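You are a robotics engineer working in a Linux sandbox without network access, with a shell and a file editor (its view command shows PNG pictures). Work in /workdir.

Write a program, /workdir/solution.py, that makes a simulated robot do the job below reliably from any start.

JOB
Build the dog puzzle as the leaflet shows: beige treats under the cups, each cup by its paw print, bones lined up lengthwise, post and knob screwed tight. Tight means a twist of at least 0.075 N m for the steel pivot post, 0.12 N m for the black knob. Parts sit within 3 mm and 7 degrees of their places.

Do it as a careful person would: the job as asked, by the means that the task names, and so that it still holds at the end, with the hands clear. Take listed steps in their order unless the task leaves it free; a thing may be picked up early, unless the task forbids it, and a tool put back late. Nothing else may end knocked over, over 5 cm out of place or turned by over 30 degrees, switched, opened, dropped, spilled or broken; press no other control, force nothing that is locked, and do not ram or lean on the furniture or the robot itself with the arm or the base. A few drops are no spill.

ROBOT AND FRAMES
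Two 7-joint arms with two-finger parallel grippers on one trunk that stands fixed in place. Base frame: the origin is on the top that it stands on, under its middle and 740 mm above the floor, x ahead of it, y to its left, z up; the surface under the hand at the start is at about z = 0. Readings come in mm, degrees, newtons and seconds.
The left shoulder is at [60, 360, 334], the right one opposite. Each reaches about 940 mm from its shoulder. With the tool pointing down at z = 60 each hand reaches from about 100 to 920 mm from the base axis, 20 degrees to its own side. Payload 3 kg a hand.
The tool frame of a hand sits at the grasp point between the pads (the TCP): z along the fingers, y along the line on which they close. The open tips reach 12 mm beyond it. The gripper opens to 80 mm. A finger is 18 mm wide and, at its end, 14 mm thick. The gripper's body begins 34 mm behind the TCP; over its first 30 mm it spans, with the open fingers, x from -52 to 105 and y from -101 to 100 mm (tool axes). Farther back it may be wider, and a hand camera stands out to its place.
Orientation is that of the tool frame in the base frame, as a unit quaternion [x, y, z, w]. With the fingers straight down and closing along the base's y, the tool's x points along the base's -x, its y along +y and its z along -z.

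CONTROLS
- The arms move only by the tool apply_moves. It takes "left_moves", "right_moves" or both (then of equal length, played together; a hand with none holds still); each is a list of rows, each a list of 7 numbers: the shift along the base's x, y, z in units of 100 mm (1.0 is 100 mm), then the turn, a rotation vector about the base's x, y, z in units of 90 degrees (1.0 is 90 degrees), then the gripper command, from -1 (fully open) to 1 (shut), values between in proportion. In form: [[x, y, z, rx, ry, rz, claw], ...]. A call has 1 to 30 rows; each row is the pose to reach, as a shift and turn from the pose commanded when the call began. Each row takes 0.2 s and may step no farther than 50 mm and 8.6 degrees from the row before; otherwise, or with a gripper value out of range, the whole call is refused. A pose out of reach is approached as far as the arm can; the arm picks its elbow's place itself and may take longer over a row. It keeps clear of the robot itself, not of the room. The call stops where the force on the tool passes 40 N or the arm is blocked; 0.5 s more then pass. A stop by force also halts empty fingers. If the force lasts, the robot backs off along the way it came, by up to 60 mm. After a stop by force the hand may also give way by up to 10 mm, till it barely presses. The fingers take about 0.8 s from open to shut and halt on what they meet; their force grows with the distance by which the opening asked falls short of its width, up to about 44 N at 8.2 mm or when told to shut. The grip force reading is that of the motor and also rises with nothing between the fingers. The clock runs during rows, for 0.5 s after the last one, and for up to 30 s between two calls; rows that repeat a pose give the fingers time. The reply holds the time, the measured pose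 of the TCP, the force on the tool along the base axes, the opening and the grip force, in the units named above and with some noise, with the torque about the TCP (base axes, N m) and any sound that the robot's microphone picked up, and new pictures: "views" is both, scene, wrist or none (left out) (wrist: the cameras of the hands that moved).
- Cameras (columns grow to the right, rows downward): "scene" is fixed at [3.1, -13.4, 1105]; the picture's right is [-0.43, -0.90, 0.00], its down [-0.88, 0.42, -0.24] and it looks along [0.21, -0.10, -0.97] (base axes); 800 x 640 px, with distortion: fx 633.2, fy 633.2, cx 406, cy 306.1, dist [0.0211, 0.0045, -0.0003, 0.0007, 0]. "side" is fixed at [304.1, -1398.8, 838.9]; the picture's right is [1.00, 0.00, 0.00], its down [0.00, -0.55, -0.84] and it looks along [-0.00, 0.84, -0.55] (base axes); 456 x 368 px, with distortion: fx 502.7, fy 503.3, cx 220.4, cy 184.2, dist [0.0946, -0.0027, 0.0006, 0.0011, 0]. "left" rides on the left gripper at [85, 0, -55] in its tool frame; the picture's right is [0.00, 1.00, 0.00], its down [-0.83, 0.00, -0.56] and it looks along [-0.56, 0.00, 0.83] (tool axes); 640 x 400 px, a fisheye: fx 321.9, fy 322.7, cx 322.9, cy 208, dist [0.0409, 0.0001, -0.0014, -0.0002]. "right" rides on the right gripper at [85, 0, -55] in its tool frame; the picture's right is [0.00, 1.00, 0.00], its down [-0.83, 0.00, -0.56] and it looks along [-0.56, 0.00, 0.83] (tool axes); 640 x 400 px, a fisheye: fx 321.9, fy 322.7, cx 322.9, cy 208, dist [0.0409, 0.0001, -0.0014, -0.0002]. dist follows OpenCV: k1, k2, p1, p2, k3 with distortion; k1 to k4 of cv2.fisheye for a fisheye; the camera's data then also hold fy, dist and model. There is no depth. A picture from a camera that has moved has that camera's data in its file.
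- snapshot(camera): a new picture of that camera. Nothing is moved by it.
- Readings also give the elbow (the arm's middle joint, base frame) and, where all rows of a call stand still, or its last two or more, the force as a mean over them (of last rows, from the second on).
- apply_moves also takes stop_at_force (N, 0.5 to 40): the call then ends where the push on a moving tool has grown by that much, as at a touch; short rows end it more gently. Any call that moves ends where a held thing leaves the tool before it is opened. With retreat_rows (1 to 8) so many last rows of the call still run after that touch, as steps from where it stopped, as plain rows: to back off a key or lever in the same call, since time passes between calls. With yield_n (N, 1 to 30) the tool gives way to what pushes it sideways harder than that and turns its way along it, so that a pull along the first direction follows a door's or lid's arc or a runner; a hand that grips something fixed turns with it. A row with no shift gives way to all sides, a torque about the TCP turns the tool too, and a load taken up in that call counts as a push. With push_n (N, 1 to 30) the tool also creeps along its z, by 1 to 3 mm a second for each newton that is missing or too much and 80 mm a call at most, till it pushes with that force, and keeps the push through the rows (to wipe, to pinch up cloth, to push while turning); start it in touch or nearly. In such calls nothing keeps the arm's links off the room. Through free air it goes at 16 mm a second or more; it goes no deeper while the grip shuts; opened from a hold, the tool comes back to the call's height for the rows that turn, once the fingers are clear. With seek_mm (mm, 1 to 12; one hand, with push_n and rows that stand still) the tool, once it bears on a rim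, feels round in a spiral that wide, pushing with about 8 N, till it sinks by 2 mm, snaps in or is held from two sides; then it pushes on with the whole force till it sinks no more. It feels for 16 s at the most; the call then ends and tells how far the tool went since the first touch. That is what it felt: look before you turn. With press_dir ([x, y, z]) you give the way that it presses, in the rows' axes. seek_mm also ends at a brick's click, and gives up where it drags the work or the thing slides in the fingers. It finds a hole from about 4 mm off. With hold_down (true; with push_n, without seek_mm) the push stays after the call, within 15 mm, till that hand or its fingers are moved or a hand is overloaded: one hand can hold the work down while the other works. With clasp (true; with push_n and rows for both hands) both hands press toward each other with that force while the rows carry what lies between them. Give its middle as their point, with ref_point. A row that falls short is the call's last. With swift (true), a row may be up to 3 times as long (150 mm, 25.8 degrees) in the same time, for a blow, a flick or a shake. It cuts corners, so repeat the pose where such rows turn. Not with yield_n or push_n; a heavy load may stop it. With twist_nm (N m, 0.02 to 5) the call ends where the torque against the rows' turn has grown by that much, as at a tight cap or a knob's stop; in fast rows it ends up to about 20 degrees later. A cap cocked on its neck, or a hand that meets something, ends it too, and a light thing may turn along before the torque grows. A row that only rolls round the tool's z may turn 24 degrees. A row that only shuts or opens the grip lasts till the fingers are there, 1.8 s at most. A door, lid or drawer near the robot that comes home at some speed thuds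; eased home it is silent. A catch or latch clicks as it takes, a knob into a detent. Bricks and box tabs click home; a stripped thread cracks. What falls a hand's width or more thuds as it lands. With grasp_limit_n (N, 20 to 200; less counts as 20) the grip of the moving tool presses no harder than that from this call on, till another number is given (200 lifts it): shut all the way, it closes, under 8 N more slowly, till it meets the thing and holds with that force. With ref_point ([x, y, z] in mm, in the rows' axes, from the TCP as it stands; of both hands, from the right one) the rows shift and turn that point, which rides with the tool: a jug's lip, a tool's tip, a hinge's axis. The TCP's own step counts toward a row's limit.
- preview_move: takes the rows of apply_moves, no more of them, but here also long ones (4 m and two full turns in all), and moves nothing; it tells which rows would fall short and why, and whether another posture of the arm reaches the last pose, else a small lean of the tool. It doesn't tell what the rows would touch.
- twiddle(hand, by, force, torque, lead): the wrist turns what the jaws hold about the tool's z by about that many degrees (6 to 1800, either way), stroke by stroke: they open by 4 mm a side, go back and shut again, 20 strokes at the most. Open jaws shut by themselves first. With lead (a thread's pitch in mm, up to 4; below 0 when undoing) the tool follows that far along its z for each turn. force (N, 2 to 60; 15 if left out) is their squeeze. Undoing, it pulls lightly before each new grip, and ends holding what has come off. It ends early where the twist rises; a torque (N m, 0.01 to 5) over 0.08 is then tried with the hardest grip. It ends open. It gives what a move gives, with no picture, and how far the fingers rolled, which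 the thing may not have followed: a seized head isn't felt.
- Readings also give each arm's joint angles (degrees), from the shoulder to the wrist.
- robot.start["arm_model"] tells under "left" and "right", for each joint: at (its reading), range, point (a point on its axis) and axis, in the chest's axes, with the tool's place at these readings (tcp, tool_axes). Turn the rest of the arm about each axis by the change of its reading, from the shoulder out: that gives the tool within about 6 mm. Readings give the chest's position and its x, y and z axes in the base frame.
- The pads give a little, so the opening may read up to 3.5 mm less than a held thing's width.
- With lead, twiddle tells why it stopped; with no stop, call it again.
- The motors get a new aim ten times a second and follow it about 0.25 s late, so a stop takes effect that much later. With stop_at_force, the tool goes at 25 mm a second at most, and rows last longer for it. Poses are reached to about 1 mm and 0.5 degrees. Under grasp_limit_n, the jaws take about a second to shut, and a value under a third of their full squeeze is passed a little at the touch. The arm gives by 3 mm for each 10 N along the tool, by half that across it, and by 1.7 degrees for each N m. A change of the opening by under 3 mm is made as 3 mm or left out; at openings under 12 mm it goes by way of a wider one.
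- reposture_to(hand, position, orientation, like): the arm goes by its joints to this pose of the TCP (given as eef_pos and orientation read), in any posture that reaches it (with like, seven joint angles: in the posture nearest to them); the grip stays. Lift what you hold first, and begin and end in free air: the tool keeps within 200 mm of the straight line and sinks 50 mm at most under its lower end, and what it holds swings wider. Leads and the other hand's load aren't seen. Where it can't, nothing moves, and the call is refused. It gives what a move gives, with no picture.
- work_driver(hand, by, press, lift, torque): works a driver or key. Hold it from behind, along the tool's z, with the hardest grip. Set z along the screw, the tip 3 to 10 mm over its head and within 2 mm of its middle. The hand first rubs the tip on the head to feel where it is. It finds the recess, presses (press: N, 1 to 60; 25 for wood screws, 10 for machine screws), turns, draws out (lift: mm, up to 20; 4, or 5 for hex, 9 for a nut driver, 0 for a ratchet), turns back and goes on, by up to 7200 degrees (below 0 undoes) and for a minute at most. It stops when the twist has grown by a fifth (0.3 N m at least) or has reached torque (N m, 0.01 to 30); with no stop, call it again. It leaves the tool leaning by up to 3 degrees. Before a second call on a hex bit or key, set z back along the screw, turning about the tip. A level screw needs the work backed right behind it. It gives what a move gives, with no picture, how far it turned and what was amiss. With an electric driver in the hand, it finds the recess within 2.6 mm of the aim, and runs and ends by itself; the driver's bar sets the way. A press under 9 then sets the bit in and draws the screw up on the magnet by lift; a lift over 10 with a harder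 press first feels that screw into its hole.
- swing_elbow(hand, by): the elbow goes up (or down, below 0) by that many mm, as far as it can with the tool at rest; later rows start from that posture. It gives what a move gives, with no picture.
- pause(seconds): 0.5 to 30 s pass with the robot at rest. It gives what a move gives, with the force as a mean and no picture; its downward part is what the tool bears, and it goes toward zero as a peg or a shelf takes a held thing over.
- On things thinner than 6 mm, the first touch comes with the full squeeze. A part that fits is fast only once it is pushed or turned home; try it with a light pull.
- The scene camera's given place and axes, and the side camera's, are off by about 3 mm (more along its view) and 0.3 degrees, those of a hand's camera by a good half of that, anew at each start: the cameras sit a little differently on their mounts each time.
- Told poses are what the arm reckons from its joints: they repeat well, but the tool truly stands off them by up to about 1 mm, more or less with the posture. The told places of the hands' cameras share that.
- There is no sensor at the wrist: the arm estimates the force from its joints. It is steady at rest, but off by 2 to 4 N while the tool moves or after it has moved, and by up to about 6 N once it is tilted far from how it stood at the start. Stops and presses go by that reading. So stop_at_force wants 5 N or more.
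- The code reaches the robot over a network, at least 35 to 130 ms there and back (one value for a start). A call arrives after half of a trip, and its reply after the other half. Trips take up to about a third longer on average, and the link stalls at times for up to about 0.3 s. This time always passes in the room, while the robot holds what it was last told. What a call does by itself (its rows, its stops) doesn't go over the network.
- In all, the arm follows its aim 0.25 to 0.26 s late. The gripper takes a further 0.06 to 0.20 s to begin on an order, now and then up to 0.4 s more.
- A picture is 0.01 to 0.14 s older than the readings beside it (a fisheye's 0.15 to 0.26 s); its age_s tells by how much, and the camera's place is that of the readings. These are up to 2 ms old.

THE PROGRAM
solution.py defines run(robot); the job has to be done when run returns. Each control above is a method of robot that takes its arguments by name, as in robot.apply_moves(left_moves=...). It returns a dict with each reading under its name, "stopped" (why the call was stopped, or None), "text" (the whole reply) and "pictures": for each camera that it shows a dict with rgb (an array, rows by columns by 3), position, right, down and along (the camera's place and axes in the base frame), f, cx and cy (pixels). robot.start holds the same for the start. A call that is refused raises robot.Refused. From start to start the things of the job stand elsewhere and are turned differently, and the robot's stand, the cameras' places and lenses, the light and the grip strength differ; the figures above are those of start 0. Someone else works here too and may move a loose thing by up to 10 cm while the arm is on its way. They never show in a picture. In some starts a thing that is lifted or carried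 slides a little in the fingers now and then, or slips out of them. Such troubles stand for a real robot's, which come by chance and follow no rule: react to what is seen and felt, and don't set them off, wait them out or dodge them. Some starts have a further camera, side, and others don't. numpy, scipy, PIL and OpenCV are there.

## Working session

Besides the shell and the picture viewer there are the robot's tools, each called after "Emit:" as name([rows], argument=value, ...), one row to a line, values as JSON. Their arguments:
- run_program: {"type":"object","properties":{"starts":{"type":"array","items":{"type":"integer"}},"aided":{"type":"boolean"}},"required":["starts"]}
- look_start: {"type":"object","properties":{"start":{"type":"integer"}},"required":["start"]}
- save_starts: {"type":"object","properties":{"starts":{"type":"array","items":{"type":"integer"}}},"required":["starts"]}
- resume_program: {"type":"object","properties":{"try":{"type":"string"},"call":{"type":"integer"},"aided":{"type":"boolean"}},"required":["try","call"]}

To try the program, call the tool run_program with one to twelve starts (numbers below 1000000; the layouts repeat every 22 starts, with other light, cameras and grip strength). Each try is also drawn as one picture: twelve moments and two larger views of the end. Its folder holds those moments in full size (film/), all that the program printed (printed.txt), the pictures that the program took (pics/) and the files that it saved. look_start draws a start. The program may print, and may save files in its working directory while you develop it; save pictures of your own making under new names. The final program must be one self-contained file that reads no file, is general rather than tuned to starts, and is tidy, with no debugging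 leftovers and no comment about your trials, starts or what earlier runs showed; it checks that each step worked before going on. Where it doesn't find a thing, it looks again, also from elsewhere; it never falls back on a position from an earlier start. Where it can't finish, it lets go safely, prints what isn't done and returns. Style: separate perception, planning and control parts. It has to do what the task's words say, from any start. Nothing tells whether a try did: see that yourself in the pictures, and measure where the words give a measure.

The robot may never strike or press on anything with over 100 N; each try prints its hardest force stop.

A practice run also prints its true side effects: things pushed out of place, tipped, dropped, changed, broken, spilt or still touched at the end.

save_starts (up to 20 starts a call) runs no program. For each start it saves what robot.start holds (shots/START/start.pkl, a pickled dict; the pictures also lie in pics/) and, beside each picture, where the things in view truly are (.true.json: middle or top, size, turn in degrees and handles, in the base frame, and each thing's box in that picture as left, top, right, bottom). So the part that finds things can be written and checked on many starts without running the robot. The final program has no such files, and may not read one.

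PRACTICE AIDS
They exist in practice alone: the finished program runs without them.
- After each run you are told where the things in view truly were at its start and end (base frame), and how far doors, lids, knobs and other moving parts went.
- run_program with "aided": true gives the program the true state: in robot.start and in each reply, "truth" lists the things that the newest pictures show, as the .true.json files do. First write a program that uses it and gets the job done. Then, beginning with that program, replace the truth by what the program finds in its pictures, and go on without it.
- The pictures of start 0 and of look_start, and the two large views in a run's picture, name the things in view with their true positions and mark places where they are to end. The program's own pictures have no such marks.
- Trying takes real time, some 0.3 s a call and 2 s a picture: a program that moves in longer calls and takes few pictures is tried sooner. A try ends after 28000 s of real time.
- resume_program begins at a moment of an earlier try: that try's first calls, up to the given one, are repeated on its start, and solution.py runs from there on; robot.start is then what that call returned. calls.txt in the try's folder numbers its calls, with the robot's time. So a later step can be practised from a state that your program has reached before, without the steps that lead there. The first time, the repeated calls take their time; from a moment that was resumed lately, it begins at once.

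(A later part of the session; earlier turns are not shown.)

```bash
cd /workdir && cat src/d_plan.py
```

```text
PITCHES = (0, -8, 8, -16, 16, -24, 24, -31, 29, -38, -45)
FULL_OPENING = 80.0
HOVER = 75.0            # of the hand over its work, when it looks
CLUTTER = 40.0          # a travelling hand keeps clear of this height everywhere, for loose parts may have been moved
PAST_TABLE = np.array([(0, -40), (15, 80)])     # how far the arms may go past the table's edges, where the walls are
AWKWARD = 100.0         # the cost of a posture with the wrist turned over, which is the last resort
PARKED = {"left": tool_pose((400, 330, 600)), "right": tool_pose((400, -330, 600))}


class Obstacles:
    """What a hand and its arm must keep clear of while the other arm is parked."""

    def __init__(self, world, arms, ignoring=()):
        parts = [part for part in world.parts() if not any(
            part.kind is other.kind and apart(part.pose, other.pose) < 15 for other in ignoring)]
        self.shoulders = shoulders = [arm.kinematics.shoulder for arm in arms]
        things = np.vstack([world.leaflet, *(part.skin for part in parts)])
        self.points = np.vstack([robot_stand(shoulders), things])
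        tall, (middles, radii) = things[things[:, 2] > 70][::7], stand_balls(shoulders)
        self.fixed = np.vstack([tall, middles]), np.r_[np.full(len(tall), 10), radii]
        self.parked = {arm: other.kinematics.balls(other.parked_posture) for arm, other in zip(arms, arms[::-1])}
        self.walls = world.table + PAST_TABLE

    def from_walls(self, points):
        return np.minimum(points[..., :2] - self.walls[0], self.walls[1] - points[..., :2]).min(-1)

    def room(self, tools, opening, load=None, station=None, floor=0.0):
        """The least gap round the hand, and round a load (a part, placed in tool axes), at each of these poses.

        At a station, what lies lower than the finger tips doesn't count against the fingers,
        and what stands on its axis (the post, under a part that goes over it) not at all.
        """
        boxes, points = hand_boxes(opening), self.points
        if station is not None:
            points = points[length(points[:, :2] - origin(station.pose)[:2]) > 8]
        spread = np.vstack([corners(box) * (1, side, 1) for box in boxes[0 if station is None else 2:] for side in (1, -1)])
        if load is not None:
            spread = np.vstack([spread, load.skin])
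        gaps = []
        for tool in tools:
            near = points[abs(points - carry(tool, (0, 0, -60))).max(1) < 170]
            gap = box_gaps(carry(inverse(tool), near), boxes)
            if station is not None:
                gap[near[:, 2] < tool[2, 3] - tip_drop(pitch_of(tool)) - 0.5, :2] = np.inf
            if load is not None:
                gap = np.c_[gap, box_gaps(carry(inverse(tool @ load.pose), near), load.kind.shape.box[None])]
            outer = carry(tool, spread)
            gaps.append(min(gap.min(initial=60), outer[:, 2].min() - floor, self.from_walls(outer).min()))
        return np.array(gaps)

    def arm_room(self, arm, postures):
        """For each posture, the least gap between the arm and the other arm or the room."""
        middles, radii = arm.kinematics.balls(postures)
        lower = Kinematics.LOWER_ARM
        gaps = [(np.minimum(self.from_walls(middles), middles[..., 2] - 45) - radii)[:, lower].min(1)]
        for link, (others, other_radii) in ((lower, self.fixed), (slice(None), self.parked[arm])):
            distances = length(middles[:, link, None] - np.expand_dims(others, -3))
            gaps.append((distances - radii[link, None] - other_radii).min((1, 2)))
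        return np.min(gaps, 0)


def shortage(value, wanted, least):
    """A cost that grows from 0 at the wanted value to 10 at the least one, and forbids what is below."""
    return np.where(value < least, np.inf, 10 * np.clip((wanted - value) / (wanted - least), 0, 1) ** 2)


@dataclass(frozen=True)
class Grip:
    """How the hand takes a part.  The closing fingers bring it to their middle and square it up."""
    width: float            # between the pads
    pitch: float
    offset: float = 0.0     # of the TCP from the part's middle, along the pads
    side: float = 0.0       # and across them
    skew: float = 0.0
    tip: float = 0.0        # the change of pitch on the way, which stands a toppled part up
    higher: float = 0.0     # than the finger tips usually are on this part
    wall: bool = False      # whether it holds only the wall of a bone's pocket, with one finger inside

    @property
    def closed(self):
        return self if self.wall else Grip(self.width, self.pitch + self.tip, 0 if self.tip else self.offset, higher=self.higher)

    @property
    def cost(self):
        if self.wall:
            return 50
        askew = abs(self.side) + abs(wrapped(self.skew, 90)) + abs(wrapped(self.skew, 180)) / 9 + self.higher
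        return min(abs(self.offset), 6) + askew / 2 + bool(self.tip) * abs(90 - abs(self.tip))

    def settled(self, kind, hold):
        """Where a part ends up between the pads once they have closed on it and squared it up."""
        if self.wall:
            return hold
        axis, across = unit(hold[:3, 2] * (1, 0, 1)), (0, 1, 0)
        middle = carry(hold, (kind.tip_height + 12) * UP) * (1, 0, 1)
        pose = frame(middle - (kind.tip_height + 12) * axis)
        pose[:3, :3] = np.stack([np.cross(across, axis), across, axis], 1)
        return pose @ upright((0, 0, 0), 90 * np.round(yaw_of(inverse(pose) @ hold) / 90))


def toppled_grips(kind):
    """The grips that stand a toppled part up, and those that shift it as it lies: by its flanks, a cup's rim, or any way across."""
    shape, width = kind.shape, kind.grip_width
    turns = [*itertools.product((29, 16, 0), (-45, -50, -55, -65)), *itertools.product((-45, -31), (26, 38))]
    grips = [Grip(width, start, shape.handle, skew=180 * (end > start), tip=end - start)
             for start, end in turns if body_drop(end) < shape.held_at + 3]
    for pitch, side, way in itertools.product((0, -16, 16, -31, 29, -45), (0, -4, 4), (0, 1)):
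        grips.append(Grip(width, pitch, shape.handle, side, 180 * way))
        for along, tips in ((8, 14), (2, BOARD_TOP + 2)) if shape.solid is CUP else ():
            rim = carry(shape.inner, along * UP)[0]
            grips.append(Grip(2 * CUP.radius, pitch, rim, side, 180 * way, higher=tips - kind.tip_height))
    skews = np.arange(0, shape.period, 22.5) if shape.solid is not CUP else ()
    for skew, along, pitch in itertools.product(skews, (0, -6.5, 6.5), (0, -20, 20)):
        turn = upright((0, 0, 0), skew)
        across = shape.outline @ turn[:2, 1]
        grips.append(Grip(np.ptp(across), pitch, *carry(turn, (along, across.min() + np.ptp(across) / 2, 0))[:2], skew))
    return grips


def wall_grips():
    """The grips on the wall of a bone's pocket, for a bone that has no room at its sides."""
    grips = []
    for (bearing, width), pitch, way in itertools.product(WALL_WIDTHS.items(), (*PITCHES[:-2], 18), (-1, 1)):
        place = carry(upright((*POCKETS[1], 0), bearing), (WALL_INSIDE + width / 2, -way * pitch / 10, 0))
        grips.append(Grip(width, pitch, *place[:2], bearing + 90 * way, wall=True))
    return grips


def pressing_grips(kind):
    """Ways to hold the shut fingers just over a part's top."""
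    shape = kind.shape
    top = shape.skin[shape.skin[:, 2] > shape.height - 1].mean(0)
    places, skews = top[:2] + np.vstack([(0, 0), circle(6, 4)]), np.arange(0, shape.period or 1, 30)
    return [Grip(0, pitch, *place, skew, higher=shape.height + 4 - kind.tip_height)
            for pitch, place, skew in itertools.product((0, -16, 16), places, skews)]


def list_grips(kind, rough=False):
    """The grips for a kind of part.  Rough ones will do where it is only shifted on the table."""
    width = kind.grip_width
    if kind.standing:
        return toppled_grips(kind) if rough else []
    grips = [Grip(width, pitch) for pitch in PITCHES]
    if kind.shape.period and rough:
        grips += [Grip(LOBE_WIDTH, pitch, offset) for pitch in (*PITCHES, -52, -59) for offset in (-LOBE, LOBE)]
        grips += [Grip(width, pitch, skew=skew) for pitch in PITCHES for skew in (-22, 22)]
        grips += wall_grips() if kind.shape is TREAT_BONE else []
    elif not kind.shape.period and kind is not POST:
        side = (FULL_OPENING - 2 * kind.shape.radius) / 2 - 3.5
        grips += [Grip(width, pitch, offset, way * side) for pitch in (13, 20, 25, 29) for offset, way in ((-6, 0), (-9, -1), (-9, 1))]
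    return grips


@dataclass
class Stance:
    """A pose of the tool at its work, and the arm's posture over it."""
    cost: float
    tool: np.ndarray
    posture: np.ndarray


@dataclass
class Station:
    """Where a part is to be taken or set down, told by the part's pose there."""
    kind: Kind
    pose: np.ndarray
    gap: float = 7.0        # between the part and each open finger

    def opening(self, grip):
        wide = not grip.wall and not self.kind.standing and (grip.side or grip.skew)
        return grip.width and (FULL_OPENING if wide else grip.width + 2 * self.gap)

    def tools(self, grip):
        """The poses in which the tool can hold the part here."""
        yaws = np.arange(0, 360, self.kind.shape.period or (5 if grip.offset else 15))
        aside = np.exp(1j * np.radians(yaws)) * complex(grip.offset, grip.side)
        tips = WALL_TIP_HEIGHT if grip.wall else self.kind.tip_height + grip.higher
        height = max(tips + tip_drop(grip.pitch), body_drop(grip.pitch) + 6)
        places = lifted(np.c_[aside.real, aside.imag], height)
        return self.pose @ tool_poses(places, yaws + grip.skew, grip.pitch)

    def stances(self, arm, grip, obstacles):
        """The stances that the arm can take here with this grip, the cheapest first."""
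        tools, kinematics = self.tools(grip), arm.kinematics
        load = carry(inverse(tools[0]) @ self.pose, self.kind.shape.skin)
        if box_gaps(load, hand_boxes(self.opening(grip))[0 if grip.skew and not grip.wall else 2:]).min() < 3:
            return []
        cramps = 2 * shortage(obstacles.room(tools, self.opening(grip), station=self), 15, 2.5)
        tools, cramps = tools[cramps < np.inf], cramps[cramps < np.inf]
        if not len(tools):
            return []
        near_base = min(length(origin(self.pose)[:2] - shoulder[:2]) for shoulder in obstacles.shoulders) < 330
        branches = BRANCHES if near_base else BRANCHES[:1]
        goals = np.tile(tools, (len(branches), 1, 1))
        low = kinematics.solve(goals, np.repeat(branches, len(tools), 0))
        high = kinematics.follow(low, raised(goals, HOVER))
        costs = np.tile(cramps, len(branches)) + abs(low[:, 2]) / 14 + (abs(high[:, 4]) > 110) * AWKWARD + shortage(np.minimum(
            kinematics.leeway(low, goals), kinematics.leeway(high, raised(goals, HOVER))), 15, 3)
        open_ = costs < np.inf
        if open_.any():
            costs[open_] += shortage(np.minimum(*(obstacles.arm_room(arm, part[open_]) for part in (low, high))), 25, 2)
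        best = costs.reshape(len(branches), -1).argmin(0) * len(tools) + np.arange(len(tools))
        return sorted((Stance(costs[k], goals[k], high[k]) for k in best if costs[k] < np.inf), key=lambda stance: stance.cost)


@dataclass
class Transfer:
    """A way for one arm to bring a part from one station to another."""
    cost: float
    arm: "Arm"
    grip: Grip
    pick: Stance
    place: Stance


def list_transfers(arms, source, target, obstacles, grips):
    """Yields the transfers between two stations that reach and obstacles allow, the cheapest first."""
    lean_cost = 0.8 if source.kind in (POST, KNOB) else 0.25
    choices = [(lean_cost * abs(grip.pitch) + grip.cost + 2 * arm.parked, arm, grip)
               for arm in arms for grip in grips]
    waiting = []
    for base, arm, grip in sorted(choices, key=lambda choice: choice[0]):
        while waiting and waiting[0].cost <= base:
            yield waiting.pop(0)
        picks = source.stances(arm, grip, obstacles)
        places = target.stances(arm, grip.closed, obstacles) if picks else []
        for pick in picks if places else []:
            ends = [Transfer(base + pick.cost + place.cost + travel_cost(arm.joints, pick.posture, place.posture),
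                             arm, grip, pick, place) for place in places]
            waiting += sorted(ends, key=lambda transfer: transfer.cost)[::3 if len(ends) > 4 else 1][:3]
        waiting.sort(key=lambda transfer: transfer.cost)
    yield from waiting


def travel_cost(*postures):
    return abs(np.diff(postures, axis=0)).max(1).sum() / 80


def screwing_cost(posture):
    """Screwing wants the last joint in the middle of its range, and the elbow neither folded up nor swung aside."""
    return abs(posture[6] + 45) / 12 + max(posture[3] - 155, 0) * 1.5 + abs(posture[2]) / 10


def retreats(arm, posture, shoulders):
    """Postures on the way from this one up and into the open: (the distance gone, the postures passed)."""
    kinematics = arm.kinematics
    tool = kinematics.chain(posture[None])[0][0]
    from_base = min(((origin(tool) - shoulder) * (1, 1, 0) for shoulder in shoulders), key=length)
    to_middle = np.array([380, np.clip(tool[1, 3], -150, 150), tool[2, 3]]) - origin(tool)
    way_out = unit(from_base if length(from_base) < 280 else to_middle)
    yield 0, []
    for rise, pull in ((50, 0), (40, 70), (110, 0), (100, 130), (60, 200), (200, 100)):
        goal = shifted(tool, rise * UP + pull * way_out)[None]
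        via = kinematics.follow(posture[None], goal, 12)
        if kinematics.leeway(via, goal)[0] > 1:
            yield rise + pull, [via[0]]
    for back, unfold in ((5, 12), (12, 25), (0, 35), (25, 15)):
        via = posture - (0, back, 0, unfold, 0, 0, 0)
        if via[3] > 40:
            yield 30 + length(origin(kinematics.chain(via[None])[0][0]) - origin(tool)), [via]


def plan_route(arm, start, goal, obstacles, opening, load=None, detour=0):
    """Postures to pass, each along a straight line in the joints, from one posture to another.  None if no way is clear.

    With a detour, the way leaves and nears its ends from at least that far off.
    """
    def gaps(postures):
        tools = arm.kinematics.chain(postures)[0]
        return np.c_[obstacles.room(tools, opening, load, floor=CLUTTER), obstacles.arm_room(arm, postures)]

    def clear(one, other):
        key = one.tobytes(), other.tobytes()
        if key not in known:
            postures = np.linspace(one, other, 3 + int(length((other - one) * (1, 1, 1, 1, 0.5, 0.5, 0.25)) / 2.5))
            nearness = np.stack([np.exp(-abs(postures - end).max(1, keepdims=True) / 40) for end in (start, goal)])
            wanted = np.maximum(usual - (nearness * lacks[:, None]).max(0), np.minimum(at_ends.min(0), 4) - 2)
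            known[key] = all((gaps(postures[k::4]) > wanted[k::4]).all() for k in range(3, -1, -1) if k < len(postures))
        return known[key]

    known, usual, at_ends = {}, np.array([25, 8]), gaps(np.array([start, goal]))
    lacks = np.maximum(usual + 3 - at_ends, 0) * 1.3
    detours = itertools.product(*([way for way in retreats(arm, end, obstacles.shoulders) if way[0] >= detour] for end in (start, goal)))
    for (_, outward), (_, inward) in sorted(detours, key=lambda pair: pair[0][0] + pair[1][0]):
        route = [start, *outward, *inward, goal]
        if all(clear(one, other) for one, other in zip(route, route[1:])):
            return route[1:]
    return None


def gentle_legs(kinematics, start, end):
    """A straight move of the joints, cut into legs on which the tool neither strays nor sags much."""
    places = origin(kinematics.chain(np.linspace(start, end, 9))[0])
    stray = length(places - np.linspace(places[0], places[-1], 9)).max()
    if stray < 110 and min(places[0, 2], places[-1, 2]) - places[:, 2].min() < 25:
        return [end]
    middle = (start + end) / 2
    return gentle_legs(kinematics, start, middle) + gentle_legs(kinematics, middle, end)


@dataclass
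class Errand:
    """The next thing to do: take this part to this station."""
    part: Part
    transfer: Transfer
    station: Station
    staging: bool = False       # whether it is only set down there, to be taken anew
    quarry: Part = None         # a treat at that station, to be slid out from there under the cup that is taken
    path: list = None           # the cup's poses for that
    dragging: bool = False      # whether the part is only drawn over the table, under the shut fingers


def scoops(place, outward):
    """Ways for a cup to get over a treat beside an arm's base: the cup's poses, and the side to which it can slide on.

    Where the rim has no room behind the treat, the cup comes in askew and its low side draws the treat off the base.
    """
    yield [upright(place + out * outward + z * UP) for out, z in ((12, 24), (6.5, 20), (6.5, 2.5))], outward
    for along in (np.cross(UP, outward), np.cross(outward, UP)):
        yield [frame(place + out * outward + ahead * along + z * UP, 20 * np.cross(along, UP))
               for out, ahead, z in ((22, -14, 30), (14, -14, 24), (14, -14, 14), (14, 14, 13), (14, 14, 10))], along


def passable(arm, stance, tools, opening, obstacles):
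    """Whether a hand can go from its stance through these poses nearby."""
    postures = arm.kinematics.follow(np.tile(stance.posture, (len(tools), 1)), tools)
    return arm.kinematics.leeway(postures, tools).min() > 4 and obstacles.room(tools, opening).min() > 2.5


def escapes(part, obstacles):
    """Level shifts that bring a part into more room, the best first.  A toppled part goes lengthwise, so as not to roll."""
    def gap(shift):
        return -shape.depth(near[:, :2] - shift).max(initial=-40)

    shape, near = part.kind.shape, carry(inverse(part.pose), obstacles.points)
    near = near[(near[:, 2] > 1) & (near[:, 2] < shape.height + 5) & (length(near) < shape.radius + 90)]
    shifts = [shift for shift in circle(45, 24) if (abs(shift[1]) < 25 or not part.kind.standing)
              and min(gap(share * shift) for share in np.linspace(0.15, 1, 6)) > min(gap(0), 2) - 1]
    return [part.pose[:3, :2] @ shift for shift in sorted(shifts, key=gap, reverse=True)]


class Planner:
    """Chooses which part is taken next, by which arm, and how."""

    def __init__(self, world, arms):
        self.world, self.arms = world, arms
        self.failed = []        # the arms and tool poses that have been tried in vain

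    def obstacles(self, *ignoring):
        return Obstacles(self.world, self.arms, ignoring)

    def from_bases(self, pose):
        """The level offset of a pose from the nearer arm's base."""
        return min(((origin(pose) - arm.kinematics.shoulder) * (1, 1, 0) for arm in self.arms), key=length)

    def way_out(self, part):
        """The level shift that frees a part from under the overhang of an arm's base, so that it can be lifted."""
        offsets = [self.from_bases(frame(point)) for point in carry(part.pose, lifted(part.kind.shape.outline, 0))]
        nearest = min(offsets, key=length)
        return unit(nearest) * max(0, OVERHANG - length(nearest))

    @staticmethod
    def among(tried, arm, tool):
        return any(owner is arm and max(map(length, motion(other, tool))) < 9 for owner, other in tried)

    def workable(self, source, target, grips, budget, ignoring=(), patience=30, suits=bool):
        """The best transfer within a budget that suits, has clear ways and hasn't failed before, or None."""
        with_part, without_part, tried = self.obstacles(), self.obstacles(source, *ignoring), list(self.failed)
        for transfer in list_transfers(self.arms, source, target, without_part, grips):
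            arm, pick, place = transfer.arm, transfer.pick, transfer.place
            if transfer.cost > budget:
                break
            if self.among(tried, arm, pick.tool) or self.among(tried, arm, place.tool) or not suits(transfer):
                continue
            load = Part(source.kind, transfer.grip.settled(source.kind, inverse(pick.tool) @ source.pose))
            if not plan_route(arm, arm.joints, pick.posture, with_part, max(arm.width, source.opening(transfer.grip))):
                tried.append((arm, pick.tool))
            elif plan_route(arm, pick.posture, place.posture, without_part, transfer.grip.width, load):
                return transfer
            patience -= 1
            if not patience:
                break
        return None

    def errand(self, parts, target):
        """The way to get one of these parts to the target or, failing that, to where it is easier to take."""
        parts = sorted(parts, key=lambda part: (-min(230, length(self.from_bases(part.pose))), apart(part.pose, target.pose)))
        ways = [*itertools.product((AWKWARD, np.inf), (self.direct, self.raked, self.staged)), (np.inf, self.dragged)]
        for (budget, way), part in itertools.product(ways, parts):
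            errand = way(part, target, budget)
            if errand:
                return errand
        raise Unreachable(f"no arm can take the {target.kind.name} where it lies")

    def direct(self, part, target, budget):
        transfer = self.workable(Station(part.kind, part.pose), target, list_grips(part.kind), budget)
        return transfer and Errand(part, transfer, target)

    def handy(self, kind, pose, target, obstacles):
        """Whether a part that lay here could well be brought to the target."""
        transfers = list_transfers(self.arms, Station(kind, pose), target, obstacles, list_grips(kind)[:len(PITCHES)])
        return any(transfer.cost < 40 for transfer in itertools.islice(transfers, 1))

    def staged(self, part, target, budget):
        """Set the part down on the way, for another grip or the other arm."""
        source, obstacles = Station(part.kind, part.pose), self.obstacles(part)
        grips = [grip for grip in list_grips(part.kind, True)
                 if any(stance.cost < budget for arm in self.arms for stance in source.stances(arm, grip, obstacles))]
        righting = [grip for grip in grips if grip.tip]
        for kind, usable in ((target.kind, righting), (part.kind, [grip for grip in grips if not grip.tip])):
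            for station in self.free_stations(Part(kind, part.pose), obstacles)[:60:3] if usable and kind is not POST else []:
                if self.handy(target.kind, station.pose, target, obstacles):
                    transfer = self.workable(source, station, usable, budget, patience=5)
                    if transfer:
                        return Errand(part, transfer, station, staging=True)
        return None

    def free_stations(self, part, obstacles):
        """Free places on the table where one arm can set a part down for either arm to take up, the handiest first."""
        shape, board = part.kind.shape, self.world.board.pose
        spots = lattice(np.arange(170, 520, 25), board[1, 3] + np.arange(-550, 451, 25))
        low = obstacles.points[obstacles.points[:, 2] < 110, :2]
        stations = []
        for spot, yaw in itertools.product(spots, (0, 45, 90, 135) if shape.period else (0,)):
            pose = upright((*spot, 0), yaw)
            outline = carry(pose, lifted(np.vstack([shape.outline[::6], (0, 0)]), 0))[:, :2]
            gap = length(low[abs(low - spot).max(1) < shape.radius + 45, None] - outline).min(initial=45)
            if gap > 22:
                strain = sum(((length(spot - arm.kinematics.shoulder[:2]) - 520) / 120) ** 2 for arm in self.arms)
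                stations.append((strain + (45 - gap) / 5 + apart(pose, part.pose) / 300, Station(part.kind, pose, 5.0)))
        return [station for _, station in sorted(stations, key=lambda pair: pair[0])]

    def raked(self, part, target, budget):
        """Slide a treat out of a nook under a cup, which the hand can hold from higher up and farther off."""
        cups = [cup for kind in CUPS for cup in self.world.best(kind) if cup.kind is kind and part.kind.shape is TREAT]
        cups.sort(key=lambda cup: -min(300, length(self.from_bases(cup.pose))))
        grips = [Grip(CUPS[0].grip_width, pitch, offset) for pitch in (0, 16, 24, 30, 36) for offset in (0, -7)]
        obstacles = self.obstacles(part)

        def clear_path(transfer):
            for path in paths:
                tools = np.array(stepped(path[0], [*path, raised(path[-1], HOVER)], 12, 90)) @ inverse(path[0]) @ transfer.place.tool
                if passable(transfer.arm, transfer.place, tools, transfer.grip.width, obstacles):
                    return path
            return None

        for way, side in scoops(origin(part.pose), unit(self.from_bases(part.pose))) if cups else []:
            paths = self.slides(way, side, obstacles)
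            for cup in cups if paths else []:
                station = Station(cup.kind, way[0], 0.0)
                transfer = self.workable(Station(cup.kind, cup.pose), station, grips, budget, [part], 10, clear_path)
                if transfer:
                    return Errand(cup, transfer, station, quarry=part, path=clear_path(transfer))
        return None

    def slides(self, way, side, obstacles):
        """The paths on which a cup can slide on from the end of a way into the open, the best first."""
        low, found = obstacles.points[obstacles.points[:, 2] < 25, :2], []
        for slide in np.vstack([lifted(circle(reach, 18), 0) for reach in (30, 45, 60, 90, 130)]):
            path = [*way, shifted(way[-1], slide)]
            gaps = length(low[:, None] - origin(np.array(stepped(way[0], path, 8, 90)))[:, :2]).min(0) - CUP.radius
            before, after = (length(self.from_bases(pose)) for pose in path[-2:])
            if gaps.min() > 2 and unit(slide) @ side > -0.2 and after - before > 0.4 * length(slide):
                found.append((max(200 - after, 0) + max(25 - gaps[-1], 0) + length(slide) / 5, path))
        return [path for _, path in sorted(found, key=lambda pair: pair[0])]

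    def dragged(self, part, target, budget):
        """Draw a part that leaves the fingers no room at its sides out into the open, by pressing on its top."""
        source, obstacles = Station(part.kind, part.pose), self.obstacles(part)
        choices = [(stance.cost + grip.cost + abs(grip.pitch), arm, grip, stance) for arm in self.arms
                   for grip in pressing_grips(part.kind) for stance in source.stances(arm, grip, obstacles)
                   if stance.cost < budget and target.kind is not POST and not self.among(self.failed, arm, stance.tool)]
        choices.sort(key=lambda choice: choice[0])
        for shift, (cost, arm, grip, pick) in itertools.product(escapes(part, obstacles)[:6], choices[:25]):
            end = shifted(pick.tool, shift)
            if (passable(arm, pick, np.array(stepped(pick.tool, [end, raised(end, HOVER)], 12, 90)), 0, obstacles)
                    and plan_route(arm, arm.joints, pick.posture, self.obstacles(), arm.width)):
                return Errand(part, Transfer(cost, arm, grip, pick, pick), Station(part.kind, shifted(part.pose, shift)), dragging=True)
        return None

    def stance(self, arms, station, grip, load=None, extra=lambda stance: 0):
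        """The best arm and stance at a station that there is a way to."""
        obstacles = self.obstacles(station)
        choices = [(stance.cost + extra(stance) + 2 * arm.parked + travel_cost(arm.joints, stance.posture), arm, stance)
                   for arm in arms for stance in station.stances(arm, grip, obstacles) if not self.among(self.failed, arm, stance.tool)]
        for _, arm, stance in sorted(choices, key=lambda choice: choice[0])[:12]:
            if plan_route(arm, arm.joints, stance.posture, obstacles, arm.width, load):
                return arm, stance
        raise Setback(f"no hand can get to the place of the {station.kind.name}")

    def lookouts(self, spot, height):
        """Yields arms and stances for looking down at a spot on the table from this height, the handiest first."""
        found, obstacles = [], self.obstacles()
        for arm, (aside, pitch) in itertools.product(self.arms, ((0, -15), (110, 0))):
            yaws = np.arange(0, 360, 30.0)
            tools = tool_poses(lifted(spot + circle(aside, len(yaws)), height), yaws, pitch)
            postures = arm.kinematics.solve(tools)
            costs = (shortage(arm.kinematics.leeway(postures, tools), 20, 8) + shortage(obstacles.arm_room(arm, postures), 40, 12)
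                     + shortage(obstacles.room(tools, FULL_OPENING), 50, 25) + aside / 30 + 4 * arm.parked)
            found += [(arm, Stance(cost + travel_cost(arm.joints, posture), tool, posture))
                      for cost, tool, posture in zip(costs, tools, postures) if cost < np.inf]
        for arm, stance in sorted(found, key=lambda pair: pair[1].cost)[:5]:
            if plan_route(arm, arm.joints, stance.posture, obstacles, arm.width):
                yield arm, stance
```

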